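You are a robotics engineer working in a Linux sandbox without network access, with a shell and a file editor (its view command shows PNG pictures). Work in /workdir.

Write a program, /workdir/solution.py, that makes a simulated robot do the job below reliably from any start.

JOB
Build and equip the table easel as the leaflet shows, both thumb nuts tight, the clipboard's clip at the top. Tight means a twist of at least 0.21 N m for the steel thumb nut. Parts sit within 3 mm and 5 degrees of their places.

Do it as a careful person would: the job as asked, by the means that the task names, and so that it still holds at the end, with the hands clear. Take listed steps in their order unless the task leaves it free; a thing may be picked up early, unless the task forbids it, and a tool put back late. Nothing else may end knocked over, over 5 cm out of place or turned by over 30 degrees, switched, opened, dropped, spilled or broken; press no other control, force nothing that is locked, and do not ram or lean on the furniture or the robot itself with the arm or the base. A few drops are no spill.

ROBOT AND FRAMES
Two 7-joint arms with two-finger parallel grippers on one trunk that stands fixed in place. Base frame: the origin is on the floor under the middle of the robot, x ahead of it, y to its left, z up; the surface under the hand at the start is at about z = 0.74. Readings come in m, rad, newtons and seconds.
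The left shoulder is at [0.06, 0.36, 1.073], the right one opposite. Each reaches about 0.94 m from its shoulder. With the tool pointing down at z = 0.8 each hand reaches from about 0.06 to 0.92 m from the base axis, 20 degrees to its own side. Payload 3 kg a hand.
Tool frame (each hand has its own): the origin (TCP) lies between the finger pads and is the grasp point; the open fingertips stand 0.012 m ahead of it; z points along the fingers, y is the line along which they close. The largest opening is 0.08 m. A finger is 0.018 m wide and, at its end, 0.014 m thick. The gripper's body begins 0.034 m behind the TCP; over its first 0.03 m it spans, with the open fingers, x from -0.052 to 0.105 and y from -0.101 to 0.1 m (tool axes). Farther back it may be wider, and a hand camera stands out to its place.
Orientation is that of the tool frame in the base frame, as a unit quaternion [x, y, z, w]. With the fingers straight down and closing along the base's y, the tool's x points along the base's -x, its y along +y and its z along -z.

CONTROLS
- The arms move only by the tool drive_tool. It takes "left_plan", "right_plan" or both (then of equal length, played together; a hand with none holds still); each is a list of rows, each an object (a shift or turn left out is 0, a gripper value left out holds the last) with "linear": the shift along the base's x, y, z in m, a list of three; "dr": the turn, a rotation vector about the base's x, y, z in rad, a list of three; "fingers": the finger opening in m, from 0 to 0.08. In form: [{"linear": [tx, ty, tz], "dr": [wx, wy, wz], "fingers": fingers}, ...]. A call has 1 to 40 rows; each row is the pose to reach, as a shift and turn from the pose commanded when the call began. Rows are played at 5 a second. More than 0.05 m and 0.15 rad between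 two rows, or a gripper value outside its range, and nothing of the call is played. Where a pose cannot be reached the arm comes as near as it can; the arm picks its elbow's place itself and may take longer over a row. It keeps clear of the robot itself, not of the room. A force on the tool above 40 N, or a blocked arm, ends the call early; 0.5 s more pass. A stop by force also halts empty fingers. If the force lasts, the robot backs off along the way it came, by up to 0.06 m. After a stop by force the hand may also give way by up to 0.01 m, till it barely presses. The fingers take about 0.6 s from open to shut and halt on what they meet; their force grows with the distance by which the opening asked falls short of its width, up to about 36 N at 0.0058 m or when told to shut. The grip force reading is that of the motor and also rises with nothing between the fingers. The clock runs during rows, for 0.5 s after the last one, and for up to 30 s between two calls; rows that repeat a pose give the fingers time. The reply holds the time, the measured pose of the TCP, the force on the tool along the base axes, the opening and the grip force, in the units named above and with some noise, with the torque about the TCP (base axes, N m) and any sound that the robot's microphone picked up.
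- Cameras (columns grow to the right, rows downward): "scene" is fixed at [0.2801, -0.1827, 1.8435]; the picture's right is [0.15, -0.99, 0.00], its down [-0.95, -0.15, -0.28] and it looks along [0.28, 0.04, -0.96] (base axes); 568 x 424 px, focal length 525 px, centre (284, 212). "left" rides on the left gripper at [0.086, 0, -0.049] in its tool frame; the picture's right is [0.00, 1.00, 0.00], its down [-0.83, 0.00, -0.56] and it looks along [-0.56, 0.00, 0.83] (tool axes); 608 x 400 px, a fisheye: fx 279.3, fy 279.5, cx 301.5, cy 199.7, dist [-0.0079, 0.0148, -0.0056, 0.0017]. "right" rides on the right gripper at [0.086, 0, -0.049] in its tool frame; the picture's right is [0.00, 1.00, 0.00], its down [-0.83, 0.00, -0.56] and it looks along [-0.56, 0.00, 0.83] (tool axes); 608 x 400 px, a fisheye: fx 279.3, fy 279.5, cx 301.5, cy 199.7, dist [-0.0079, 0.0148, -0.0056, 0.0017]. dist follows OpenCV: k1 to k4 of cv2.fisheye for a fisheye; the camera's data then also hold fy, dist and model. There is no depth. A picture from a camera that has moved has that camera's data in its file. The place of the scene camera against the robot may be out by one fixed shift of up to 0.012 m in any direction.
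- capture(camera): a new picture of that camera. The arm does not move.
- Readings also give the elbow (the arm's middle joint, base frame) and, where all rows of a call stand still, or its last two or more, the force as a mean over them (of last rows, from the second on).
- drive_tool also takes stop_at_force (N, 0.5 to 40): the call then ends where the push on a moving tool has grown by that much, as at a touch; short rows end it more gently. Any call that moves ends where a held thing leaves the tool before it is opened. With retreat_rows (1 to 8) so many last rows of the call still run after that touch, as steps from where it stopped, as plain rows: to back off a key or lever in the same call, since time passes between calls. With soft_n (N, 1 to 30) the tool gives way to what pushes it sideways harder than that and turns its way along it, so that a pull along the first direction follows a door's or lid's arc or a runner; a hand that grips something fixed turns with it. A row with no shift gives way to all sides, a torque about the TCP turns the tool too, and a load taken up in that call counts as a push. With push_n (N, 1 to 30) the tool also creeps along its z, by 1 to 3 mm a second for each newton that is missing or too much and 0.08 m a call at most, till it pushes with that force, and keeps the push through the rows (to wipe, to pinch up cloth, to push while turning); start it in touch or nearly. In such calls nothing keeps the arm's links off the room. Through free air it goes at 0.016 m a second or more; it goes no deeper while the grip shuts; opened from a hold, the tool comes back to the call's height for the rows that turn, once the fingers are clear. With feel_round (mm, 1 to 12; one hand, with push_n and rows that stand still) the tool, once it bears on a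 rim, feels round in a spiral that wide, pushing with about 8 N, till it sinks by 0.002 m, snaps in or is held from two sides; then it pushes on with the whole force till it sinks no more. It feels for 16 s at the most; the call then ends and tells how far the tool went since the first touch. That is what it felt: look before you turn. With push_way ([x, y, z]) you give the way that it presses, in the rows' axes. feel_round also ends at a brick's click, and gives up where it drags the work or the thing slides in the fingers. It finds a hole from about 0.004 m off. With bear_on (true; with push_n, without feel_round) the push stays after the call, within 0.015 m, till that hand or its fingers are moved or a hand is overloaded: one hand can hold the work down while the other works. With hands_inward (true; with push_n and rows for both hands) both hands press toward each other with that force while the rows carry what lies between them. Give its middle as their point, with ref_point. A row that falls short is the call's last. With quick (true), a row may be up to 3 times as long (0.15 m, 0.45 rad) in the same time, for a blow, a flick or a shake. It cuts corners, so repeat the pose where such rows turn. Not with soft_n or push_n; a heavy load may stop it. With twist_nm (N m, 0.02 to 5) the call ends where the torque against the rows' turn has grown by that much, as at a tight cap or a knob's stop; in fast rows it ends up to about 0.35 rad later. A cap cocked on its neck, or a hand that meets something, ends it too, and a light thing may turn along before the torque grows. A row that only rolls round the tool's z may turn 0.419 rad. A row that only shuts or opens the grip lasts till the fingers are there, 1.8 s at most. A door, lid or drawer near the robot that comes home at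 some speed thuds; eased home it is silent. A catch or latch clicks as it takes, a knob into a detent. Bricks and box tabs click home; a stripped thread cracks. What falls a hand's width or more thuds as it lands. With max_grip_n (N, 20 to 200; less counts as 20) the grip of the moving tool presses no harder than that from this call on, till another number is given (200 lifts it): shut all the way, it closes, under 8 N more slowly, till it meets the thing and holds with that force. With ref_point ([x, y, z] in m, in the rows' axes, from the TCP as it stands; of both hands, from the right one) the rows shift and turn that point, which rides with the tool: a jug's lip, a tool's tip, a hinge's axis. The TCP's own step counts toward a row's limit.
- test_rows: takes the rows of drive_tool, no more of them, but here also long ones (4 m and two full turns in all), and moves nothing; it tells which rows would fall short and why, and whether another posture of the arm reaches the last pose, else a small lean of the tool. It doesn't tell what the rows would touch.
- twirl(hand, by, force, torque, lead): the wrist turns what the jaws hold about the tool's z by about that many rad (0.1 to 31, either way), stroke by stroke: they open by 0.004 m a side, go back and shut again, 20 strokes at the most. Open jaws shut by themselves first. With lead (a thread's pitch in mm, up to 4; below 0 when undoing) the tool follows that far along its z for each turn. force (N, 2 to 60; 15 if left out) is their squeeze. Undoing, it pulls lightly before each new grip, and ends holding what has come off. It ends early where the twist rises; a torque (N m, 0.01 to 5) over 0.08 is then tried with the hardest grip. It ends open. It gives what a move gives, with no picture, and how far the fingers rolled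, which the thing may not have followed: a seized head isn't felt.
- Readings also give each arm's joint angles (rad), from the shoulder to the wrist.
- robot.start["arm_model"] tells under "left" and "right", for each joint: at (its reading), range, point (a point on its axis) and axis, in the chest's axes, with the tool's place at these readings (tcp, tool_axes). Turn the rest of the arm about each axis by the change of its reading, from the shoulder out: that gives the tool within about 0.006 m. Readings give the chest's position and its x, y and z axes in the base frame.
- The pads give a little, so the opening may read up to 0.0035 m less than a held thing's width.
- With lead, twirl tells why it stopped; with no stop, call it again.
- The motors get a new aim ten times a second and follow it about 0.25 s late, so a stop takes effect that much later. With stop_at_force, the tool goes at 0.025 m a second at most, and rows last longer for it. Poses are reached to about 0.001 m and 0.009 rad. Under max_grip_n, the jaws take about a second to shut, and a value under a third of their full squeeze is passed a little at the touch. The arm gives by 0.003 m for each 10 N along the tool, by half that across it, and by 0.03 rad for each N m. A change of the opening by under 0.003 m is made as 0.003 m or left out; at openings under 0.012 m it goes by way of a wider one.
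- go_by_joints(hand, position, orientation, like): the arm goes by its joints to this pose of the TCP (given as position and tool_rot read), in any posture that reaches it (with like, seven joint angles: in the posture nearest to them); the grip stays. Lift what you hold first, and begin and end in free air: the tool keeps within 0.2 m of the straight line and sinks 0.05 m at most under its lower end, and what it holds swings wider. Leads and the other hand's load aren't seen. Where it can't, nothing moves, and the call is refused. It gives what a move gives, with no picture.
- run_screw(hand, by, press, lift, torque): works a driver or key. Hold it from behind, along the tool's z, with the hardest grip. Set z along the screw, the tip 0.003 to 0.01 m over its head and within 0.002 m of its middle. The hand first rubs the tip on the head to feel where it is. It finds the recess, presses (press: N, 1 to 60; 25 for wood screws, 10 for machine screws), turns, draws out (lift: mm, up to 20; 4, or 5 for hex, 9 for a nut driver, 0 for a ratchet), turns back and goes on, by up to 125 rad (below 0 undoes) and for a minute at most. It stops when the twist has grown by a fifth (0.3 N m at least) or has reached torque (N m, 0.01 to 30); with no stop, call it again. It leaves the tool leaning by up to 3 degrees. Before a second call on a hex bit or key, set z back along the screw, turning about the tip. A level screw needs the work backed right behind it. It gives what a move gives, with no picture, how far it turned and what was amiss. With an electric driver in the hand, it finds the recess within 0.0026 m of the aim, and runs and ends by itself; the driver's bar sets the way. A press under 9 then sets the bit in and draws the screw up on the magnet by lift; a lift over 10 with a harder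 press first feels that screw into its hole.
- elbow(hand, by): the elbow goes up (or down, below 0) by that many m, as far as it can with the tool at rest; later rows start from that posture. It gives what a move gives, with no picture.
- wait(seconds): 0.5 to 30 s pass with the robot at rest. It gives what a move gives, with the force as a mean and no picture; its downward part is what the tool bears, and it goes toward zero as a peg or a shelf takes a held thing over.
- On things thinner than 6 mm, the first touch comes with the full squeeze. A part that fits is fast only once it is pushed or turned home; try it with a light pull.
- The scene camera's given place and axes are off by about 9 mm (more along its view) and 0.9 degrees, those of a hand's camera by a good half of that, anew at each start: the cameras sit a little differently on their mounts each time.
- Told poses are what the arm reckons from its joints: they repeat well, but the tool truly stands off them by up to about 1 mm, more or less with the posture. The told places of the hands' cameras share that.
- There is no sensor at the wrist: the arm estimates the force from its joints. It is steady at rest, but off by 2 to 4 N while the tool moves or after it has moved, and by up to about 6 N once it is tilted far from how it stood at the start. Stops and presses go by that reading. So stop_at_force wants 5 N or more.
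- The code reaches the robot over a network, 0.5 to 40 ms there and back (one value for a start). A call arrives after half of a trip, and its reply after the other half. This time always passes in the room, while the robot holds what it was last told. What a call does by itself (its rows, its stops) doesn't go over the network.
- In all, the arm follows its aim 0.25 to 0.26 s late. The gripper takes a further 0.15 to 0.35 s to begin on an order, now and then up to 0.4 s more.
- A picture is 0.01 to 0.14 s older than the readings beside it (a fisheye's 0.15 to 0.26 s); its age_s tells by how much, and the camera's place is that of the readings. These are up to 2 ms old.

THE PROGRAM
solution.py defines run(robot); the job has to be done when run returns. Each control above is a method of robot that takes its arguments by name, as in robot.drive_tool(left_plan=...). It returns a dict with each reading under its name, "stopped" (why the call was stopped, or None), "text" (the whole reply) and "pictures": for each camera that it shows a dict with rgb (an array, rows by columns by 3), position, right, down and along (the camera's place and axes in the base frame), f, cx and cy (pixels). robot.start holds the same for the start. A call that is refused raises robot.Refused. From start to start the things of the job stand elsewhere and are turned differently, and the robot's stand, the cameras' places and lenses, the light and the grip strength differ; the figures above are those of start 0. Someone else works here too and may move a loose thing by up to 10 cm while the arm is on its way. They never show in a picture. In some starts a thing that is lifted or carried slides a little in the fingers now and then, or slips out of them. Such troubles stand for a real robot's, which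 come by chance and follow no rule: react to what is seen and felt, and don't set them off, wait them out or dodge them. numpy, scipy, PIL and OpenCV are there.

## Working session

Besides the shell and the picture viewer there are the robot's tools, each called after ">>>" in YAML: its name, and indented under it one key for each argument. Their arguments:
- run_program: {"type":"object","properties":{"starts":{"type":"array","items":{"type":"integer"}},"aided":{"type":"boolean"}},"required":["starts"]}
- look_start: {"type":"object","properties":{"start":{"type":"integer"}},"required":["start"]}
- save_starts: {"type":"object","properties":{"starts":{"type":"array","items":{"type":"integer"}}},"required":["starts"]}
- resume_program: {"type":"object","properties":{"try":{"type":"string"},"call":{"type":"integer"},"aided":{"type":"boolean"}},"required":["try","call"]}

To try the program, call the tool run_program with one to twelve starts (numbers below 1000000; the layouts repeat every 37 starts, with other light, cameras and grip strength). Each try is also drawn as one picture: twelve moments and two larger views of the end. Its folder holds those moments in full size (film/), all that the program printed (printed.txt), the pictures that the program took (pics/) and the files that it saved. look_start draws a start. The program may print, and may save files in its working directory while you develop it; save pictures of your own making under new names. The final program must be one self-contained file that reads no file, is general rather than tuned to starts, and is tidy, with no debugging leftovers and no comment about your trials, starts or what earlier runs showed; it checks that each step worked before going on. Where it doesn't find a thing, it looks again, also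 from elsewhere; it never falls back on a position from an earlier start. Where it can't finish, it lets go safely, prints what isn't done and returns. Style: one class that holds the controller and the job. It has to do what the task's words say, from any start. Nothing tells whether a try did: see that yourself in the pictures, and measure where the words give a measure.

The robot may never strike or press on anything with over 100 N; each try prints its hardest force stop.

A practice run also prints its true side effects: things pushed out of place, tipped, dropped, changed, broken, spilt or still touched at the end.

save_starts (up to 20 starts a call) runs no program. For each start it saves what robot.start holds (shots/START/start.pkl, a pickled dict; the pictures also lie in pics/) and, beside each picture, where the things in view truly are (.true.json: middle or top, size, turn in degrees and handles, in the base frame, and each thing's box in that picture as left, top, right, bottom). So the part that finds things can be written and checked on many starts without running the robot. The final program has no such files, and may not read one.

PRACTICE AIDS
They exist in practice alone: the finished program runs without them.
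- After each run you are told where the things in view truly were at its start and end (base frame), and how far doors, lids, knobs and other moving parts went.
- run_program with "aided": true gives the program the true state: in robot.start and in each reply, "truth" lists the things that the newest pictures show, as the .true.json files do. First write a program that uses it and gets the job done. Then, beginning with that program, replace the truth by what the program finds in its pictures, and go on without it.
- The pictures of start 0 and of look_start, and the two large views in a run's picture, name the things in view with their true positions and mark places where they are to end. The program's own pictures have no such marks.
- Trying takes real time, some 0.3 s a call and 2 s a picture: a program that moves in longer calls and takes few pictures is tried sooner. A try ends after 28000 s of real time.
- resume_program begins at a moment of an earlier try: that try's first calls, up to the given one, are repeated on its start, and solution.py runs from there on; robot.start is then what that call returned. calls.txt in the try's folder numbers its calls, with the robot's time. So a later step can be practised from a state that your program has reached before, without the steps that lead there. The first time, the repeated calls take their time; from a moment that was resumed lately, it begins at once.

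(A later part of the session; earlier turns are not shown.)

```bash
cd /workdir && cat src/g_arrange.py src/h_job.py
```

```text
    # ------------------------------------------------------------ making room

    def above(self, level, *without):
        """The solids that rise above a level of the stand, given in millimetres."""
        return [s for s in self.solids(*without) if s.corners[:, 2].max() > self.stand[2, 3] + (level + 2.5) * MM]

    def loose(self, *kinds):
        return [thing for thing in self.things if not thing.joint and thing.kind in kinds]

    def rests(self, thing):
        """The free ones among the places that are set aside for a thing."""
        poses = [self.stand @ T for kind, T in RACKED + RESTS if kind == thing.kind]
        return [T for T in poses if distance(thing.kind, shift(z=2 * MM) @ T, self.solids(thing)) > 0.2 * MM]

    def spots(self, thing, keep_off=(), on_plate=True):
        """Free places for a thing, as pairs of its pose and the room round it."""
        model = SHAPES[thing.kind]
        if thing.kind in ("cheek", "clipboard"):
            return [(T, 0.03) for T in self.rests(thing)]
        rim = np.vstack([model.edges[:, :3], [(0, 0, 0)]]) * (1, 1, 0)
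        half = np.abs(rim).max(0) / MM + 4
        home = moved(self.stand, PLATE.solids[:1])
        fields = [(self.stand, MAT, (-210, 130), (-487, 412), home + list(keep_off))]
        if thing.kind not in ROUND:
            fields.append((self.stand, -6, (-100, 125), (247 - half[1], 287 + half[1]), keep_off))
        elif on_plate:
            holes = [box((-71, 71), (y - 7, y + 7), (0, 1)) for y in (-70, 70)] + [box((-104, 24), (-190, -138), (0, 1))]
            fields.append((self.plate, 0, (-112, 70), (-198, 122), moved(self.plate, holes)))
        found = []
        for frame, level, xs, ys, extra in fields:
            places = grid(np.arange(xs[0] + half[0], xs[1] - half[0], 12), np.arange(ys[0] + half[1], ys[1] - half[1], 12), [level]) * MM
            room = room_around(frame, self.above(level, thing) + list(extra))(places[:, None] + rim).min(1)
            inside = np.minimum(places[:, :2] / MM - (xs[0], ys[0]) - half[:2], (xs[1], ys[1]) - half[:2] - places[:, :2] / MM).min(1)
            found += [(frame @ pose(at), min(gap, 0.035, (20 + edge) * MM)) for at, gap, edge in zip(places, room, inside) if gap > 8 * MM]
        return found

    def stretch(self, arms, kind, poses):
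        """How far the nearest of the arms has to stretch for its plainest grip on a part at each of the poses."""
        grip = min(GRIPS[kind], key=lambda grip: grip.cost)
        return np.min([posture(arm, poses @ grip.T).stretch for arm in arms], 0)

    def shelve(self, thing, takers, accept, keep_off=(), on_plate=True):
        """Moves a thing to a free spot that passes a test, within easy reach of one of the takers.  Tells whether it did.

        It ends upright if it can, else on its side.
        """
        givers = [arm for arm in self.arms if arm.load is thing] or [arm for arm in self.arms if self.plan(thing, thing.T, arms=[arm])]
        spots = self.spots(thing, keep_off, on_plate)
        if not givers or not spots:
            return False
        poses = np.array([T for T, _ in spots])
        costs = norm((poses - thing.T)[:, :2, 3], axis=1) - 8 * np.array([room for _, room in spots])
        costs += sum(8 * np.maximum(self.stretch(arms, thing.kind, poses) - 0.65, 0) for arms in (givers, takers))
        for tilts in SETTLING.get(thing.kind, [(0, 0)]) if thing.T[2, 2] < 0.95 else [(0, 0)]:
            cost = costs.copy()
            for heading in np.arange(32 if any(tilts) else 16) * 135 * DEG:
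                spot = rest = best = poses[cost.argmin()]
                cost[norm((poses - best)[:, :2, 3], axis=1) < 0.03] += 10
                if any(tilts):
                    spot, rest = (resting(thing.kind, turn(z=heading) @ turn(y=a * DEG), best[:3, 3], best[2, 3]) for a in tilts)
                plan = self.plan(thing, spot, arms=givers)
                if plan and accept(rest):
                    self.trace("shelve", thing.kind, plan.arm.name, mm(inv(self.stand) @ spot), mm(plan.grip.T @ DOWN), rest)
                    self.set_down(plan)
                    return True
        return False

    def relay(self, thing, seat):
        """Sets a thing down where and how a hand can take it to its seat; a nut on its side, where it can be righted.

        Failing that it goes to where both hands can take it.
        """
        def handy(rest):
            if thing.kind == "nut" and rest[2, 2] < 0.5:
                middle = apply(rest, middle_of("nut"))
                leaning = (resting("nut", turn(z=a) @ turn(y=24 * DEG), middle, middle[2] - 13.8 * MM) for a in np.arange(4) * np.pi / 2)
                return any(self.plan(thing, goal, rest) for goal in leaning)
            rolls = grid(*[(-3 * MM, 3 * MM)] * 2, [0]) if rest[2, 2] < 0.5 else np.zeros((1, 3))
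            return all(self.plan(thing, seat, pose(roll) @ rest) for roll in rolls)

        def in_the_open(rest):
            return all(self.plan(thing, rest, rest, [arm]) for arm in self.arms)

        return (self.shelve(thing, [arm for arm in self.arms if self.plan(thing, seat, seat, [arm])] or self.arms, handy)
                or not in_the_open(thing.T) and self.shelve(thing, self.arms, in_the_open))

    def drag(self, thing):
        """Draws a flat thing toward where it can be gripped, as far as one hold goes.  Tells whether it did."""
        solids = self.solids(thing)
        headings = np.arange(0, 360, 22.5) * DEG if thing.kind in ROUND else [np.pi]
        for length, heading in grid(np.arange(0.02, 0.18, 0.015), headings):
            way = length * self.stand[:3, :3] @ (np.cos(heading), np.sin(heading), 0)
            stages = [pose(share * way + 2 * MM * UP) for share in np.linspace(0, 1, 8)]
            if any(distance(thing.kind, T @ thing.T, solids) < 0.3 * MM for T in stages[1:]):
                continue
            end = pose(way) @ thing.T
            if thing.kind in ROUND and abs(floor_under(end[:3, 3], solids, 0.003) - end[2, 3]) > 2 * MM:
                continue
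            if not all(self.plan(thing, T, T) for T in (pose(0.75 * way) @ thing.T, end)):
                continue
            for count in (8, 6, 4):
                grasp = self.hold_for(thing, stages[:count], solids)
                if grasp:
                    self.trace("drag", thing.kind, grasp[0].name, way * (count - 1) / 7, mm(grasp[1].T @ DOWN))
                    self.pull(*grasp, thing, way * (count - 1) / 7)
                    return True
        return False

    def hold_for(self, thing, stages, solids):
        """The hand and the hold with which a thing is best dragged through some shifts, or None."""
        own = moved(shift(z=-MM) @ thing.T, SHAPES[thing.kind].solids)
        options = [(strain(arm, np.array(stages) @ thing.T @ hold.T).max() + 0.3 * hold.cost, arm, hold)
                   for arm in self.arms for hold in DRAGS[thing.kind]]
        for cost, arm, hold in sorted(options, key=lambda option: option[0]):
            if np.isfinite(cost) and all(leeway(arm, T @ thing.T @ hold.T, hold.width, solids + moved(T, own)) >= 0 for T in stages):
                return arm, hold
        return None

    def pull(self, arm, hold, thing, way):
        """Pinches a thing or presses on it, and slides it along a way."""
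        self.travel(arm, thing.T @ hold.T @ shift(z=-0.03), 0.03)
        self.check_place(thing, arm)
        self.go(arm, thing.T @ hold.T @ shift(z=-0.008), stride=8 * MM, rest=4, fingers=hold.width)
        if hold.width:
            self.creep(arm, thing.T @ hold.T)
            self.set_fingers(arm, 0, max_grip_n=20)
            start = shift(z=1.5 * MM) @ arm.tool
        else:
            start = shift(z=-2.5 * MM) @ thing.T @ hold.T
        self.go(arm, start, pose(way) @ start, stride=4 * MM)
        if hold.width:
            self.release(arm, hold.width)
        else:
            self.go(arm, shift(z=0.03) @ arm.tool, stride=8 * MM)
            self.set_fingers(arm, 0.03)
        self.lay(thing, pose(way) @ thing.T)
        self.check_place(thing, arm)

    def unblock(self, thing):
        """Makes a thing grippable: drags it clear or moves a neighbour away.  Tells whether it did."""
        if thing.kind in DRAGS and self.drag(thing):
            return True
        around = moved(thing.T, [cylinder(35, (0, 1))])
        for other in sorted(self.loose(*ROUND, "bar", "slat"), key=lambda other: norm((other.T - thing.T)[:3, 3]))[:6]:
            def helps(*spots):
                added = [Record(kind=other.kind, T=spot, seat=None, joint=None) for spot in spots]
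                return self.supposing(self.plate, lambda: self.plan(thing, thing.T, without=[other]), added)

            if other is not thing and helps() and self.shelve(other, self.arms, helps, around, on_plate=False):
                return True
        return False

    def stand_up(self, peg):
        """Stands a lying peg on the end of an empty holder, beside which the hand can come down flat.

        The peg may have to be relaid first.  Tells whether it was moved.
        """
        for rest in self.rests(peg)[:1]:
            plan = self.plan(peg, rest)
            if not plan:
                return self.relay(peg, rest)
            self.trace("shelve", "peg up", plan.arm.name, mm(inv(self.stand) @ rest), mm(plan.grip.T @ DOWN), rest)
            self.set_down(plan)
            return True
        return False

    def rescue(self, joint):
        """Moves a peg that lies, hangs on an edge or rides on a loose slat, or a thing that the joint's part would shut in.

        Tells whether it did.
        """
        def grippable(thing, spot, joints):
            parts = [Record(kind=one.kind, T=self.seat_of(one), seat=None, joint=None) for one in joints]
            return self.supposing(self.plate, lambda: self.plan(thing, spot, spot), parts)

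        pegs = self.loose("peg")
        if joint.kind != "cheek" and any(self.stand_up(peg) for peg in pegs if peg.T[2, 2] < 0.5):
            return True
        things = [peg for peg in pegs if peg.T[2, 2] > 0.98 and peg.T[2, 3] - floor_under(peg.T[:3, 3], self.solids(peg), 0.012) > 3 * MM]
        if joint.kind == "slat":
            things += [peg for peg in pegs if (peg.T - self.plate)[2, 3] > 0.025]
        if joint.hosts and joint.kind not in ROUND:
            things += [thing for thing in self.loose(*ROUND) if not grippable(thing, thing.T, [joint])]
        coming = [one for one in JOINTS if one.kind not in ROUND and not self.mounted(one.name)]
        return any(self.shelve(thing, self.arms, lambda spot: grippable(thing, spot, coming), on_plate=False) for thing in things)

    # ------------------------------------------------------------ moving the plate

    def survey_stances(self):
        """For each stance of the plate, what it costs to slide it there and how many loose things lie there."""
        fixed = moved(self.stand, STAND.solids[1:])
        fixed += [s for thing in self.things if thing.seat is None and thing.kind not in ROUND
                  for s in moved(thing.T, SHAPES[thing.kind].solids)]
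        rims = np.einsum("...ij,pj->...pi", STANCES[..., :2, :2], PLATE_RIM[:, :2]) + STANCES[..., None, :2, 3]
        margin = room_around(self.stand, fixed)(rims).min(-1)
        crowd = sum(in_plate_way(STANCES, inv(self.stand) @ thing.T, thing.kind) for thing in self.loose(*ROUND) if thing.seat is None)
        toll = 0.3 + (7 * MM / (margin + 1e-5)) ** 3 + 0.3 * crowd
        borne = np.all((STANCES[..., 0, :] @ PLATE_LOADS.T) > -195 * MM, -1)
        toll[(margin < 2 * MM) | ~borne] = np.inf
        cost = np.full(toll.shape, np.inf)
        cost[nearest_stance(inv(self.stand) @ self.plate)] = 0
        for _ in range(100):
            cost = np.minimum(cost, ndimage.grey_erosion(cost, structure=-STRIDES, mode="constant", cval=np.inf) + toll)
        return Record(cost=cost, crowd=crowd, margin=margin)

    def overreach(self, joint, plates, arms=None):
        """The stretch that a joint asks for with the plate at these poses; the clamp's parts ask for that of the nuts."""
        joints = NUT_JOINTS if joint.kind in ("bar", "washer", "nut") else [joint]
        return np.max([self.stretch(arms or self.arms, one.kind, plates @ one.seat) for one in joints], 0)

    def supposing(self, plate, test, added=()):
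        """The result of a test with the plate standing at a pose, and with some things added."""
        present, things = self.plate, self.things
        self.things = things + list(added)
        self.set_plate(plate)
        result = test()
        self.things = things
        self.set_plate(present)
        return result

    def bring_in_reach(self, joint, accept, arms=None):
        """Slides the plate to the handiest stance in which a joint is within reach and that passes a test."""
        found = self.survey_stances()
        stretch = self.overreach(joint, self.stand @ STANCES, arms)
        score = 0.5 * found.cost + 5 * found.crowd + 40 * norm(STANCES - np.eye(4), axis=(-1, -2)) * (joint.kind == "tape")
        score += 4 * (np.maximum(stretch - 0.68, 0) / 0.01) ** 2 + np.where(found.margin > 6 * MM, 0, np.inf)
        for _ in range(20):
            best = np.unravel_index(score.argmin(), score.shape)
            if not np.isfinite(score[best]):
                break
            score[tuple(slice(max(0, i - 2), i + 3) for i in best)] = np.inf
            if self.supposing(self.stand @ STANCES[best], accept):
                return self.slide_plate(plate_way(found.cost, best, inv(self.stand) @ self.plate))
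        raise RuntimeError(f"the {joint.name} is out of reach wherever the plate stands")

    def plate_offset(self, goal):
        """How far the plate's farthest point is from a goal."""
        return norm((apply(self.plate, PLATE_RIM) - apply(goal, PLATE_RIM))[:, :2], axis=1).max()

    def restore_plate(self):
        cost, home = self.survey_stances().cost, nearest_stance(np.eye(4))
        if not np.isfinite(cost[home]):
            raise RuntimeError("the plate has no way back")
        self.slide_plate(plate_way(cost, home, inv(self.stand) @ self.plate), 1.2 * MM)

    def clear_way(self, way):
        """Moves the loose things out of the plate's way, and washers and nuts to where they can be gripped afterwards."""
        swept = [s for T in way for s in moved(self.stand @ T, PLATE.solids[:1])]
        end = self.stand @ way[-1]
        clamp = [Record(kind=joint.kind, T=end @ joint.seat, seat=None, joint=None) for joint in JOINTS if joint.kind in ("bar", "nut")]

        def grippable(thing, spot):
            probe = Record(kind=thing.kind)
            self.lay(probe, spot)
            later = spot if probe.seat is None else end @ probe.seat
            return self.supposing(end, lambda: self.plan(thing, later, later), clamp)

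        for thing in self.loose(*ROUND):
            needed = thing.kind in ("washer", "nut")
            in_way = thing.seat is None and in_plate_way(way, inv(self.stand) @ thing.T, thing.kind).any()
            if in_way or needed and not grippable(thing, thing.T):
                joint = next(joint for joint in JOINTS if joint.kind == thing.kind and not self.mounted(joint.name))
                takers = [min(self.arms, key=lambda arm: self.stretch([arm], thing.kind, end @ joint.seat))]
                if not self.shelve(thing, takers, lambda spot: grippable(thing, spot), swept, on_plate=needed):
                    if not self.plan(thing, thing.T) and self.unblock(thing):
                        return self.clear_way(way)
                    if in_way:
                        raise RuntimeError(f"the {thing.kind} can't be moved out of the plate's way")
                if self.lost:
                    self.find_missing()
                    return self.clear_way(way)

    def handle_for(self, way):
        """The hand and the grip, in the plate's frame, with which the plate is best slid along a way."""
        holds = [(grip.T, grip) for grip in HANDLES["plate"]]
        holds += [(thing.seat @ grip.T, grip) for thing in self.mounted() for grip in HANDLES.get(thing.kind, ())]
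        plates = self.stand @ way
        options = [(grip.cost / 2 + (wrenching(way, T[:3, 3]) / 0.06) ** 2 + strain(arm, plates @ T).max(), arm, T, grip.width + 0.012)
                   for arm in self.arms for T, grip in holds]
        riders = [thing for thing in self.things if thing.seat is not None]
        own = PLATE.solids[1:] + [s for thing in riders for s in moved(thing.seat, SHAPES[thing.kind].solids)]
        others = [s for thing in self.things if thing.seat is None for s in moved(thing.T, SHAPES[thing.kind].solids)]
        for cost, arm, T, opening in sorted(options, key=lambda option: option[0]):
            if np.isfinite(cost) and all(leeway(arm, P @ T @ shift(z=-back), opening, others + moved(P, own)) >= 0
                                         for P in [*plates[::3], plates[-1]] for back in (0, 0.015, 0.035)):
                self.trace("handle", arm.name, mm(T @ DOWN), round(wrenching(way, T[:3, 3]), 3))
                return arm, T, opening
        raise RuntimeError("the plate can't be taken hold of")

    def slide_plate(self, way, tolerance=4 * MM):
        """Takes hold of the plate and slides it along a way."""
        self.trace("way", len(way), mm(way[-1]))
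        self.clear_way(way)
        arm, handle, opening = self.handle_for(way)
        goals = list(self.stand @ way)
        self.travel(arm, self.plate @ handle @ shift(z=-0.035), opening)
        self.measure_easel(self.look(arm))
        self.go(arm, self.plate @ handle @ shift(z=-0.02), rest=1)
        try:
            if self.creep(arm, self.plate @ handle, 8, 4 * MM) and norm((arm.tool - self.plate @ handle)[:3, 3]) > 2 * MM:
                raise RuntimeError("the hand met something at the plate")
            self.set_fingers(arm, 0, max_grip_n=200)
            self.lead_plate(arm, goals, tolerance)
        except RuntimeError:
            self.doubt_all()
            raise
        finally:
            self.release(arm, opening)
        self.measure_easel(self.look(arm))

    def lead_plate(self, arm, goals, tolerance):
        """Leads the gripped plate through the goals in short stages, measuring it after each, as it turns a little in the grip."""
        height, caught = arm.tool[2, 3], inv(self.plate) @ arm.tool
        reached = stalled = 0
        while stalled < 6:
            self.measure_easel(self.look(arm))
            self.trace("plate", mm(inv(self.stand) @ self.plate), arm.opening, arm.force, arm.moment)
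            offsets, hold = [self.plate_offset(goal) for goal in goals], inv(levelled(self.plate)) @ arm.tool
            if offsets[-1] < tolerance or min(offsets) > 0.025 or abs(yaw_of(hold @ inv(caught))) > 30 * DEG:
                break
            stalled = 0 if np.argmin(offsets) > reached else stalled + 1
            reached = max(reached, np.argmin(offsets))
            tools = [shift(z=height - (goal @ hold)[2, 3]) @ goal @ hold for goal in goals[reached + 1:reached + 4] or goals[-1:]]
            rows = [T for A, B in zip([arm.tool] + tools, tools) for T in between(arm, A, B, 4 * MM, 0.02)]
            arm.aimed = arm.tool    # so the rows keep the push by which the arm has given
            self.drive(arm, rows + rows[-1:] * 2)
            self.set_plate(arm.tool @ inv(hold))
        if self.plate_offset(goals[-1]) > 0.02:
            raise RuntimeError("the plate doesn't follow the hand")
    # ------------------------------------------------------------ the job

    def is_done(self, joint):
        return bool(self.mounted(joint.name)) and (joint.kind != "nut" or joint.name in self.tight)

    def advance(self, joint):
        """Takes the next step toward a joint: the joint itself, or whatever it needs first."""
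        while self.doubted and not any(arm.load for arm in self.arms):
            thing = self.doubted.pop()
            self.verify(thing, thing.joint, [])
        self.find_missing()
        things, seat = self.loose(joint.kind) or self.mounted(joint.name), self.seat_of(joint)
        held = [arm.load for arm in self.arms if arm.load]

        def servable():
            return self.plan(things[0], self.seat_of(joint), self.seat_of(joint), without=self.mounted(joint.name))

        def direct():
            return [plan for plan in (self.plan(thing, self.seat_of(joint)) for thing in things) if plan]

        if held:
            held[0].tries += 1
            plan = held[0].kind == joint.kind and held[0].tries < 3 and not self.doubted and self.plan(held[0], seat)
            return self.mount(joint, plan) if plan else self.put_away(held[0])
        for thing in self.loose(joint.kind):
            if norm((thing.T - seat)[:3, 3]) < 8 * MM and self.misfit(thing, joint) < 0.8:
                return self.verify(thing, joint, [])
        for thing in self.things if joint.hosts and joint.kind != "clipboard" else []:
            if thing.kind == "clipboard" and thing.seat is not None:
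                return self.put_away(thing)
        if joint.kind in ("slat", CUPS[0]) and self.restored.count(joint.kind) < 2 and self.plate_offset(self.stand) > 3 * MM:
            self.restored.append(joint.kind)
            return self.restore_plate()
        if self.rescue(joint):
            return None
        if joint.kind in ("bar", "washer", "nut") and self.overreach(joint, self.plate) > 0.705 or not servable():
            return self.bring_in_reach(joint, servable)
        if self.mounted(joint.name):
            return self.tighten(self.mounted(joint.name)[0])
        plans = direct()
        if plans:
            return self.mount(joint, min(plans, key=lambda plan: plan.cost))
        grippable = [thing for thing in things if self.plan(thing, thing.T)]
        if any(self.relay(thing, seat) for thing in grippable):
            return None
        if any(self.unblock(thing) for thing in things if not any(thing is other for other in grippable)):
            return None
        if not grippable and self.plate_offset(self.stand) > 0.02:
            return self.restore_plate()
        arms = [arm for arm in self.arms if any(self.plan(thing, thing.T, arms=[arm]) for thing in grippable)]
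        return self.bring_in_reach(joint, direct, arms)

    def put_away(self, thing):
        """Sets a thing down anywhere free."""
        if not self.shelve(thing, self.arms, lambda spot: True):
            raise RuntimeError(f"there is no place for the {thing.kind}")

    def recover(self):
        """After a failed step: notes what has left the fingers, draws the hands back and looks for the plate if it has gone."""
        for arm in self.arms:
            if not arm.parked:
                self.drive(arm, [arm.aimed] * 3)
                if arm.load:
                    try:
                        self.measure_load(arm, self.look(arm))
                    except RuntimeError:
                        self.put_away(arm.load)
                cramped = self.gap(arm, arm.tool, arm.opening, self.solids()) < 4 * MM
                if (self.astray or cramped) and (arm.tool - self.stand)[2, 3] < 0.17:
                    self.go(arm, shift(z=0.07 if self.astray else 0.03) @ arm.tool, stride=8 * MM)
        if self.astray:
            self.measure_easel(self.look_at(apply(self.plate, (0, -0.04, 0)), 0.3, unlike=self.astray[1:]), 0.1)

    def persist(self, step, finished, patience=10):
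        """Repeats a step till it has done its work, recovering from each failure."""
        failures = 0
        for _ in range(5 * patience):
            if finished():
                return
            try:
                if failures:
                    self.recover()
                step()
            except (RuntimeError, self.robot.Refused) as trouble:
                print("trouble:", trouble)
                failures += 1
                if failures >= patience:
                    break
        raise RuntimeError("a step failed too often")

    def inspect(self):
        """Looks at the finished easel and checks the parts that lie in the open."""
        views = []
        for target in ((0.02, -0.13, 0.03), (-0.02, 0.02, 0.08)):
            views.insert(0, self.look_at(apply(self.plate, target), 0.22, unlike=[view.T[:3, 2] for view in views]))
            self.measure_easel(views[0])
        for thing in self.mounted():
            if thing.kind in ("peg", "clipboard", "tape", *CUPS):
                self.verify(thing, thing.joint, showing(views, apply(thing.T, middle_of(thing.kind)), self.solids(thing)))
        self.checked = True

    def next_joint(self):
        return next((joint for joint in JOINTS if not self.is_done(joint)), None)

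    def finish(self):
        """Lets go of whatever is held and takes both hands away."""
        for arm in self.arms:
            for step in (self.recover, lambda: arm.load and self.put_away(arm.load), lambda: self.park(arm)):
                try:
                    step()
                except (RuntimeError, self.robot.Refused) as trouble:
                    print("trouble:", trouble)

    def run(self):
        try:
            self.persist(self.find_kit, lambda: self.ready, 3)
            for _ in range(len(JOINTS) + 16):
                joint = self.next_joint()
                if joint:
                    self.persist(lambda: self.advance(joint), lambda: self.next_joint() is not joint)
                    self.trace("DONE", joint.name)
                else:
                    self.persist(self.inspect, lambda: self.checked or self.next_joint(), 3)
        except (RuntimeError, self.robot.Refused) as trouble:
            print("giving up:", trouble)
        if self.ready:
            self.finish()
        undone = [joint.name for joint in JOINTS if not self.is_done(joint)]
        print("not done: " + ", ".join(undone) if undone else "The easel is built and equipped.")


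def run(robot):
    EaselJob(robot).run()
```

```bash
cd /workdir && cat src/e_control.py src/d_grips.py
```

```text
# ---------------------------------------------------------------- the robot and its job

class EaselJob:
    """Drives the robot, keeps track of the parts and builds the easel.

    A step that fails raises RuntimeError with the reason.
    """

    def __init__(self, robot):
        self.robot = robot
        start = robot.start
        self.arms = []
        for name, side in (("left", 1), ("right", -1)):
            shoulder = start["chest position"] + np.array(start["arm_model"][name]["point"][0]) @ start["chest axes"]
            self.arms.append(Record(name=name, side=side, shoulder=shoulder, load=None, parked=False))
        self.stand = self.plate = None
        self.things, self.lost, self.doubted, self.tight = [], [], [], set()
        self.searched, self.astray, self.restored = [], [], []
        self.ready = self.checked = False
        self.note(start)
        for arm in self.arms:
            arm.aimed, arm.mount = arm.tool, inv(arm.tool) @ make_view(start["pictures"][arm.name]).T

    # ------------------------------------------------------------ moving

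    def note(self, reply):
        for arm in self.arms:
            rotation = Rotation.from_quat(reply[arm.name + "_tool_rot"]).as_matrix()
            arm.tool = pose(reply[arm.name + "_position"], rotation)
            arm.opening = reply[arm.name + "_gripper_width"]
            arm.force = np.array(reply[arm.name + "_wrist_force"])
            arm.moment = np.array(reply[arm.name + "_moment"])
            arm.joints = np.array(reply[arm.name + "_joint angles"])
            if arm.load:
                arm.load.T = arm.tool @ arm.load.in_hand
        if "thud" in reply.get("heard", ""):
            self.doubt_all()
        return reply

    def drive(self, arm, poses, fingers=None, **options):
        """Plays the poses as rows.  Gives the reason if the arm was stopped.

        Rows count from the pose last commanded.  The readings scatter about that, so they correct it only a little at a time.
        """
        arm.parked = False
        while poses:
            rows = []
            for T in poses[:40]:
                rotation = untwist(T @ inv(arm.aimed))[3:]
                if norm(rotation) > 2.9:
                    break
                rows.append({"linear": (T - arm.aimed)[:3, 3].tolist(), "dr": rotation.tolist()})
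            if fingers is not None:
                rows[0]["fingers"] = float(np.clip(fingers, 0, OPEN))
            reply = self.note(self.robot.drive_tool(**{arm.name + "_plan": rows}, **options))
            last, poses, fingers = poses[len(rows) - 1], poses[len(rows):], None
            lag = untwist(inv(last) @ arm.tool)
            cut_short = reply["stopped"] or "push_n" in options or norm(lag[:3]) > 2.5 * MM
            arm.aimed = last if poses and not reply["stopped"] else arm.tool if cut_short else last @ twist(lag / 4)
            if arm.load and ("left the tool" in str(reply["stopped"]) or arm.opening < arm.load.width - 4 * MM):
                thing, arm.load = arm.load, None
                self.forget(thing)
                self.go(arm, shift(z=0.03) @ arm.tool, stride=0.01, fingers=thing.width + 0.01)
                raise RuntimeError(f"the {thing.kind} slipped out of the fingers")
            if reply["stopped"]:
                return reply["stopped"]
            if any("out of reach" in key for key in reply):
                return "out of reach"
        return None

    def go(self, arm, *goals, stride=0.04, rest=2, **options):
        """Goes through the goals in straight lines and comes to rest."""
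        poses, start = [], arm.tool
        for goal in goals:
            poses += between(arm, start, goal, stride) + [goal]
            start = goal
        return self.drive(arm, poses + [start] * (rest - 1), **options)

    def set_fingers(self, arm, opening, **options):
        self.drive(arm, [arm.aimed] * 3, opening, **options)

    def solids(self, *without):
        """All that stands in the way, but for the things named and those in the hands."""
        skip = {id(thing) for thing in (*without, *(arm.load for arm in self.arms))}
        placed = [s for thing in self.things if id(thing) not in skip for s in moved(thing.T, SHAPES[thing.kind].solids)]
        return moved(self.stand, STAND.solids + [TABLE_TOP]) + moved(self.plate, PLATE.solids) + placed

    def gap(self, arm, T, opening, solids, limit=0.015):
        """What the hand and its load have to spare at a pose, up to a limit."""
        room = leeway(arm, T, opening, solids, limit)
        return min(room, distance(arm.load.kind, T @ arm.load.in_hand, solids, limit)) if arm.load else room

    def skim(self, arm, way, level, opening, solids):
        """The way between its two ends, raised to the level and over all that lies beneath; None if that isn't free or in reach."""
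        flat, heights = [shift(z=-T[2, 3]) @ T for T in way], []

        def in_reach(efforts):
            able = np.isfinite(np.r_[strain(arm, way[0]), efforts])
            return len(able) == 1 or able[able.argmax():].all()

        if not in_reach(np.min([strain(arm, shift(z=level + rise) @ np.array(flat)) for rise in (0, 0.05, 0.1)], 0)[2:-2]):
            return None
        ends = [(T, self.gap(arm, T, opening, solids) - 0.5 * MM) for T in (way[0], way[-1])]

        def apart(T, end):
            return norm((T - end)[:3, 3]) + 0.1 * norm(untwist(T @ inv(end))[3:])

        def free(T, margin):
            return self.gap(arm, T, opening, solids) >= min(margin, *(room + 0.1 * apart(T, end) for end, room in ends))

        for T in flat:
            low, high = level, level if free(shift(z=level) @ T, 13 * MM) else level + 0.192
            while high - low > 4 * MM:
                middle = (low + high) / 2
                low, high = (low, middle) if free(shift(z=middle) @ T, 13 * MM) else (middle, high)
            heights.append(high)
        heights[0], heights[-1] = max(heights[0], way[0][2, 3]), max(heights[-1], way[-1][2, 3])
        steps_apart = np.abs(np.subtract.outer(*[np.arange(len(way))] * 2))
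        heights = np.max(np.array(heights) - 0.018 * np.maximum(steps_apart - 1, 0), 1)
        heights = np.minimum(np.maximum.accumulate(heights), np.maximum.accumulate(heights[::-1])[::-1])
        corners = [way[0]] + [shift(z=z) @ T for z, T in zip(heights, flat)] + [way[-1]]
        dense = [T for A, B in zip(corners, corners[1:]) if apart(A, B) > 1e-6 for T in between(arm, A, B, 0.012, 0.065)]
        inner = [T for T in dense if min(apart(T, end) for end, _ in ends) > 0.02]
        if in_reach([strain(arm, T) for T in inner]) and all(free(T, 3 * MM) for T in inner):
            return dense or [way[-1]]
        return None

    def route(self, arm, goal, opening):
        """A free way to the goal: for an empty hand well above the table, for a load as low as can be."""
        solids, start = self.solids(), arm.tool
        lower, higher = sorted((start[2, 3], goal[2, 3]))
        span = norm((goal - start)[:2, 3])
        levels = [lower] if arm.load else [max(higher, min(self.stand[2, 3] + 0.1, higher + 0.2 * span)), lower]
        for back, swerve, level in grid((0, 0.04, 0.1, 0.2), (0, 0.5, -0.5), levels):
            found = []
            for share in (0.5, 0.9, 0.1) if arm.load and not swerve else (0.5,):
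                middle = blend(arm, start, goal, 0.5, share)
                middle = about(middle[:3, 3], turn(z=swerve)) @ middle
                middle[:2, 3] += back * unit((arm.shoulder - middle[:3, 3])[:2])
                way = [start] + between(arm, start, middle, 0.012, 0.065) + between(arm, middle, goal, 0.012, 0.065)
                found.append(self.skim(arm, way, level, opening, solids))
            if any(found):
                return min(filter(None, found), key=lambda poses: sum(T[2, 3] - lower + 0.01 for T in poses))
        raise RuntimeError(f"the {arm.name} hand has no free way")

    def travel(self, arm, goal, fingers=None):
        """Takes a hand to a pose round all that is known, once the other hand is out of its way."""
        for other in self.arms:
            if not other.parked and (other is not arm or abs(arm.joints[2]) > 1.4 and not arm.load):
                self.park(other)
        self.follow(arm, goal, fingers)

    def follow(self, arm, goal, fingers=None):
        """Goes along a free way, the slower the less room there is, as the arm cuts corners."""
        opening, solids = max(fingers or 0, arm.opening), self.solids()
        poses = [arm.tool] + self.route(arm, goal, opening)
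        strides = [max(6 * MM, self.gap(arm, T, opening, solids, 0.025 if arm.load else 0.045)) for T in poses]
        stopped = self.drive(arm, paced(poses, strides) + [goal] * 3, fingers)
        if stopped:
            raise RuntimeError(f"the {arm.name} hand didn't arrive: {stopped}")

    def park(self, arm):
        """Takes a hand aside.  There its elbow, which drifts as the arm works, is set upright again."""
        aside = tool_pose((0.62, 0.53 * arm.side, 0.98), -UP, 0)
        self.follow(arm, aside)
        if abs(arm.joints[2]) > 0.4 and not arm.load:
            with contextlib.suppress(self.robot.Refused):
                self.note(self.robot.go_by_joints(hand=arm.name, position=aside[:3, 3].tolist(), orientation=[0, 1, 0, 0],
                                                  like=[0.3 * arm.side, 0.25, 0, 2.0, 0, 0.9, 0.3 * arm.side]))
                arm.aimed = arm.tool
        arm.parked = True

    # ------------------------------------------------------------ looking

    def look(self, arm):
        view = make_view(self.robot.capture(camera=arm.name)["pictures"][arm.name])
        view.tool, view.T = arm.tool, arm.tool @ arm.mount
        view.blinds = moved(arm.tool, finger_solids(arm.opening) + [PALM])
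        return view

    def viewpoint(self, arms, target, distance, steep=0.7, unlike=()):
        """An arm and a pose from which its camera sees the target, from above rather, and not along the ways given."""
        solids, options = self.solids(), []
        for arm in arms:
            ray = arm.mount[:3, 2] + 0.15 * arm.mount[:3, 1]
            turns = np.array([turn(z=heading) @ turn(y=lean) @ DOWN for heading, lean in grid(np.arange(0, 360, 30), steps(36, 12)) * DEG])
            ways = turns[:, :3, :3] @ unit(ray)
            turns[:, :3, 3] = target - distance * ways - turns[:, :3, :3] @ arm.mount[:3, 3]
            cost = 2 * strain(arm, turns) + steep * np.arccos(-ways[:, 2].clip(-1, 1)) + np.arccos(-turns[:, 2, 2].clip(-1, 1))
            cost += 0.05 * norm(turns - arm.tool, axis=(1, 2)) + 0.3 * arm.parked + 3 * bool(arm.load)
            cost += sum(4 * np.maximum(0.7 - norm(ways - way, axis=1), 0) for way in unlike)
            options += [(c, arm, T) for c, T in zip(cost, turns) if np.isfinite(c)]
        for _, arm, T in sorted(options, key=lambda option: option[0]):
            blocked = hidden((T @ arm.mount)[:3, 3], target[None], [s for s in solids if clearance(target[None], [s]) > 3 * MM], 0)
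            if not blocked[0] and self.gap(arm, T, OPEN, solids) > 8 * MM:
                return arm, T
        return None

    def look_at(self, target, distance, arms=None, **wishes):
        """A new view of the target; it comes from farther away if need be."""
        for extra in (0, 0.05, 0.12, 0.2):
            found = self.viewpoint(arms or self.arms, np.asarray(target), distance + extra, **wishes)
            if found:
                arm, T = found
                self.travel(arm, T, None if arm.load else OPEN)
                return self.look(arm)
        raise RuntimeError("a place is out of the cameras' reach")

    def find_kit(self):
        """Finds the plate from above, then the cameras' true places on the hands."""
        kit = joined((np.eye(4), PLATE), *((T, SHAPES[kind]) for kind, T in RACKED))
        racked = kit.solids[len(PLATE.solids):]
        for x, y in ((0.46, 0.2), (0.54, 0.3), (0.42, 0.14)):
            views = []
            for arm in self.arms:
                self.go(arm, tool_pose((x, y * arm.side, 1.06), -UP, -0.25 * arm.side), rest=3, fingers=OPEN)
            for arm in self.arms:
                views.append(self.look(arm))
                self.find_fingertips(arm, views[-1])
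            guess = plate_guess(views, 0.765)
            poses = search(views, kit, [guess @ turn(z=a) for a in steps(12, 1.5) * DEG], grid(*[steps(0.06, 0.005)] * 2, [0]), width=2)
            found = best_fit(views, kit, poses, (15, 15, 10, 0.3, 0.3, 2), reaches=(6, 4, 3, 2))
            if found.support > 0.45:
                break
        else:
            raise RuntimeError("the kit wasn't found")
        self.stand = self.plate = levelled(found.T)
        self.things = [Record(kind=kind, T=self.stand @ T, seat=None, joint=None) for kind, T in RACKED + [("leaflet", place(140, -70))]]
        results, seen = [], []
        for arm, view in zip(self.arms, views):
            target = apply(self.plate, (-0.02, 0.04 * arm.side - 0.04, 0))
            shown = [view]
            for _ in range(2):
                shown.append(self.look_at(target, 0.24, [arm], unlike=[v.T[:3, 2] for v in shown[1:]]))
            results.append(calibrate(shown, self.plate, moved(self.plate, racked)))
            if results[-1].support < 0.6:
                raise RuntimeError(f"the {arm.name} camera couldn't be calibrated")
            arm.mount = results[-1].mount
            seen += shown
        change = levelled((results[0].T + results[1].T) / 2) @ inv(self.stand)
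        self.stand = self.plate = change @ self.stand
        for thing in self.things:
            thing.T = change @ thing.T
        poses = [self.stand @ place(170, -70, 0, yaw) for yaw in steps(9, 1.5)]
        poses = search(seen, LEAFLET, poses, grid(steps(0.06, 0.004), steps(0.18, 0.004), [0]), self.solids(self.things[-1]), width=2)
        found = best_fit(seen, LEAFLET, poses, (10, 10, 0.5, 0.1, 0.3, 2), self.solids(self.things[-1]), (6, 4, 3, 2))
        if found.support > 0.5:
            self.things[-1].T = found.T
        self.ready = True

    def find_fingertips(self, arm, view):
        """Shifts the camera on its mount so that the fingertips are where it sees them."""
        bare = Record(**{**vars(view), "blinds": []})
        poses = search([bare], FINGERTIPS, [arm.tool], grid(*[steps(0.021, 0.0015)] * 3), width=2)
        found = best_fit([bare], FINGERTIPS, poses, (3, 3, 3, 0.01, 0.01, 0.5))
        if found.support > 0.6:
            arm.mount = inv(found.T) @ view.T
            view.T = arm.tool @ arm.mount

    # ------------------------------------------------------------ finding loose parts

    def missing(self):
        wanted = [joint.kind for joint in JOINTS]
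        return {kind for kind in wanted if wanted.count(kind) > sum(thing.kind == kind for thing in self.things)}

    def forget(self, thing):
        self.things = [other for other in self.things if other is not thing]
        self.doubted = [other for other in self.doubted if other is not thing]
        self.lost.append(thing)
        if thing.joint:
            self.tight.discard(thing.joint.name)

    def lay(self, thing, T):
        """Notes where a loose thing lies; on the plate it rides along.  A tilted round one gets a level y axis."""
        if thing.kind in ROUND and abs(T[2, 2]) < 0.99:
            T = T @ turn(z=np.arctan2(T[2, 1], T[2, 0]))
        seat = inv(self.plate) @ T
        rides = clearance(apply(seat, middle_of(thing.kind))[None] * (1, 1, 0), PLATE.solids[:1]) < MM
        thing.T, thing.seat, thing.joint = T, seat if rides else None, None

    def adopt(self, kind, found, views):
        """Takes a fit for a missing part if it is sure or if a closer look bears it out."""
        def fits_in(T):
            others = [s for thing in self.things for s in moved(thing.T, SHAPES[thing.kind].solids)]
            middle = apply(T, middle_of(kind))
            return clearance(middle[None], others) > 2 * MM and clearance(middle[None], self.solids()) > -2 * MM

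        if kind not in self.missing() or found.support < 0.55 or not fits_in(found.T):
            return
        spot = apply(found.T, middle_of(kind))
        views = showing(views, spot, self.solids())
        ways = [unit(spot - view.T[:3, 3]) for view in views]
        spread = max((angle_between(a, b) for a in ways for b in ways), default=0)
        if found.support < 0.88 or found.count < 30 or spread < 0.3 or found.T[2, 2] < 0.995:
            closer = []
            for _ in range(2):
                closer.append(self.look_at(spot, 0.16 if kind in ROUND else 0.22, unlike=[view.T[:3, 2] for view in closer]))
                found = (identify(kind, spot, closer, self.solids(), span=8 * MM) if kind in ROUND
                         else fit(closer, SHAPES[kind], found.T, (4, 4, 4, 5, 5, 3), self.solids(), (6, 4, 3, 2, 1.5)))
                self.trace("closer " + kind, closer[0], SHAPES[kind], found, found.T, self.solids())
                if found.support < 0.55:
                    return
            if found.support < (0.64 if found.count > 80 else 0.7) or found.count < 20 or not fits_in(found.T):
                return
        self.trace("found", kind, mm(inv(self.stand) @ found.T), round(found.support, 2), round(found.count))
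        self.things.append(Record(kind=kind))
        self.lay(self.things[-1], found.T)

    def spot_parts(self, views):
        """Adds the missing parts that the views show: first those that stand upright."""
        for thing in self.lost:
            if thing.kind in self.missing() - ROUND:
                near = sorted(views, key=lambda view: norm((view.T - thing.T)[:3, 3]))[:2]
                for found in sorted(trace_long_part(thing, near, self.solids()), key=lambda found: -found.support)[:4]:
                    self.adopt(thing.kind, found, near)
        for may_tilt, least in ((False, 0.8), (True, 0.55)):
            solids, tried, fits = self.solids(), [], []
            patches = [patch for view in views for patch in strange_patches(view, solids, self.missing() & ROUND)]

            def close(patch, others, reach=15 * MM):
                return sum(other.kind == patch.kind and norm(other.spot - patch.spot) < reach for other in others)

            for patch in sorted(patches, key=lambda patch: patch.odds - 0.2 * close(patch, patches) + 0.5 * close(patch, self.searched)):
                if close(patch, tried, np.inf) < 14 and not close(patch, tried, 8 * MM):
                    tried.append(patch)
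                    fits.append((patch.kind, identify(patch.kind, patch.spot, showing(views, patch.spot, solids), solids, may_tilt)))
            self.searched += tried * may_tilt
            for kind, found in sorted(fits, key=lambda item: -item[1].support * item[1].count / (item[1].count + 4))[:14]:
                if found.support > least and found.count > 12:
                    self.adopt(kind, found, views)

    def find_missing(self):
        """Looks where lost parts were last, then over the whole mat and beyond it."""
        last = [apply(thing.T, middle_of(thing.kind)) for thing in self.lost]
        front = [(-120, -200), (-160, 0), (-150, 200), (-140, 400), (20, 277), (30, -230), (-150, -350)]
        wider = [(120, 420), (-120, 520), (100, 180), (-30, 0), (-210, 100), (-210, -100), (130, -200), (-120, -520), (60, -480)]
        for targets, distance in ((last, 0.2), (last, 0.28), (front, 0.26), (wider, 0.26), (front, 0.2)):
            views = []
            for target in targets if self.missing() else []:
                target = target if len(target) == 3 else apply(self.stand, np.array([*target, MAT]) * MM)
                target = np.r_[target[:2], max(self.stand[2, 3] + MAT * MM, floor_under(target, self.solids()))]
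                views.append(self.look_at(target, distance))
            if views:
                self.spot_parts(views)
        if self.missing():
            raise RuntimeError("not found: " + ", ".join(sorted(self.missing())))
        self.lost, self.searched = [], []
# ---------------------------------------------------------------- grips and seats

def grips(width, spots, headings, leans=range(-36, 37, 6), force=36, cost=0.0, back=0.0):
    """Tool poses in a part's frame.

    A spot is (x, y, height of the fingertips) in mm; the first is the best.  The TCP stays back from it by so many mm.
    """
    rows = []
    for rank, (x, y, z) in enumerate(spots):
        for heading, lean in grid(headings, leans):
            height = z + (TIP - back) * np.cos(lean * DEG) + 9 * abs(np.sin(lean * DEG))
            rows.append(Record(T=place(x, y, height, heading) @ turn(y=lean * DEG) @ DOWN @ shift(z=-back * MM), force=force,
                               width=width * MM, cost=cost + 0.25 * np.sqrt(rank) + (lean / 24) ** 2))
    return rows


def skew_grips(width, height, depths, leans):
    """Grips for a round part that lies on its side: the fingertips reach so deep past a point on its axis."""
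    return [Record(T=place(0, 0, height, heading) @ turn(y=side * lean * DEG) @ DOWN @ shift(z=(depth - TIP) * MM),
                   force=36, width=width * MM, cost=2 + lean / 45 + (7 - depth) / 4)
            for depth, lean, side, heading in grid(depths, leans, (-1, 1), (0, 180))]


def overturned(kind):
    return about(middle_of(kind), turn(y=np.pi))


ALL_ROUND = np.arange(0, 360, 15)
CHEEK_SPOTS = [(10, 0, 42), (10, 0, 50)]
STRIP_SPOTS = [(0, y, z) for z in (-2, 1) for y in (0, -20, 20, -40, 40)]
GRIPS = {"cheek": grips(12, CHEEK_SPOTS, [180]) + grips(12, CHEEK_SPOTS, [0], cost=0.8),
         "bar": grips(24, STRIP_SPOTS, (-90, 90)),
         "slat": grips(28, STRIP_SPOTS, (-90, 90)),
         "ledge": grips(32, STRIP_SPOTS, (-90, 90)),
         "washer": grips(22, [(0, 0, 0.9)], ALL_ROUND, range(-24, 25, 12)),
         "nut": grips(26.6, [(0, 0, 6.5), (0, 0, 2)], ALL_ROUND, range(-36, 37, 12))
         + skew_grips(26.6, 11.5, (7, 3), (45, 54, 70, 90, 105))
         + [Record(**{**vars(grip), "T": overturned("nut") @ grip.T})
            for grip in grips(26.6, [(0, 0, 0.8)], ALL_ROUND, (-50, 0, 50), back=5)],
         "peg": grips(13.6, [(0, 0, 12), (0, 0, 16)], ALL_ROUND, range(-36, 37, 12))
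         + skew_grips(13.6, 17, [-0.7], [45]) + skew_grips(13.6, 18.3, [0.7], [54]) + skew_grips(13.6, 18, [3], [66.5])
         + skew_grips(13.6, 16, (5.3, 3), (75, 83, 90, 97, 105)),
         "clipboard": grips(9.5, [(58.2, 0, 10)], (-90, 90)) + grips(29, [(58.2, 0, 10)], (0, 180), range(-42, 43, 6), cost=0.5),
         "tape": grips(54, [(0, 0, 3), (0, 0, 8)], ALL_ROUND, range(-24, 25, 12), force=25),
         **{kind: grips(50, [(0, 0, 24), (0, 0, 30)], ALL_ROUND, range(-24, 25, 8), force=20) for kind in CUPS}}
# Tilts at which a part may be let go, each with the tilt at which it then comes to rest.
SETTLING = {"nut": ((0, 0), (24, 0), (90, 90), (108, 90)), "peg": ((0, 0), (90, 90))}
# Poses to drag a flat part: the shut fingers press on its top; the ledge is pinched by its lip, however the hand leans.
DRAGS = {"washer": grips(0, [(0, 0, 5), *ring_points(4.5, 5, 8) / MM], ALL_ROUND, range(-24, 25, 12)),
         "clipboard": grips(0, [(x, 0, 4.8) for x in (-10, -25)], (0, 180), range(-48, 49, 6)),
         **{kind: grips(0, [(0, y, z) for y in (0, 20, -20, 42, -42)], (0, 180, -12, 168, 12, 192), range(-48, 49, 6))
            for kind, z in (("bar", 12), ("slat", 10))},
         "ledge": [Record(T=place(-13, y, 26) @ turn(y=-lean * DEG) @ turn(z=heading * DEG) @ DOWN, width=30 * MM,
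                          cost=(lean / 12) ** 2 + abs(y) / 100)
                   for y, lean, heading in grid(steps(110, 22), np.arange(0, 37, 3), (-90, 90))]}
# Grips by which the plate is slid: on the wall between its recesses, or on a cheek.
HANDLES = {"plate": grips(24, [(-40, -164, -10)], (-90, 90), range(-30, 31, 10)),
           "cheek": grips(12, [(-55, 0, 18), (10, 0, 42)], (0, 180), range(-30, 31, 10))}


def alike(kind):
    """The turns that leave a part as it was."""
    angles = ALL_ROUND if kind in ROUND else (0, 180) if kind in ("bar", "slat") else (0,)
    return [place(yaw=a) for a in angles]


def make_joint(name, kind, seat, entry, hosts=()):
    """A part's place in the plate's frame, how far it sinks in there (mm), and the joints that carry it."""
    return Record(name=name, kind=kind, seat=seat, entry=entry * MM, hosts=hosts)


CHEEKS = ("left cheek", "right cheek")
SIDES = (("left", 1), ("right", -1))
JOINTS = [*(make_joint(f"{name} cheek", "cheek", place(0, 70 * side), 11) for name, side in SIDES),
          make_joint("clamp bar", "bar", place(STUD_X, 0, 16), STUD_TOP - 16),
          *(make_joint(f"{name} washer", "washer", place(STUD_X, STUD_Y * side, 28), STUD_TOP - 28) for name, side in SIDES),
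          *(make_joint(f"{name} nut", "nut", place(STUD_X, STUD_Y * side, 39), STUD_TOP - 39) for name, side in SIDES),
          make_joint("middle slat", "slat", on_slope(DOWELS[1]), 7.5, CHEEKS),
          make_joint("top slat", "slat", on_slope(DOWELS[2]), 7.5, CHEEKS),
          make_joint("ledge", "ledge", on_slope(DOWELS[0]), 7.5, CHEEKS),
          *(make_joint(f"{name} peg", "peg", on_slope(DOWELS[2]) @ place(0, 107 * side, 1), 9, ("top slat",)) for name, side in SIDES),
          make_joint("clipboard", "clipboard", on_slope(DOWELS[0]) @ place(62.5, 0, 10), 18, ("ledge",)),
          make_joint("tape", "tape", place(80, -164), 20),
          make_joint("yellow cup", "yellow cup", place(-2, -164, -12), 12),
          make_joint("blue cup", "blue cup", place(-78, -164, -12), 12)]
NUT_SEAT, NUT_GRIP, PITCH = 33 * MM, 19.5 * MM, 1.0 * MM
NUT_JOINTS = [joint for joint in JOINTS if joint.kind == "nut"]
```

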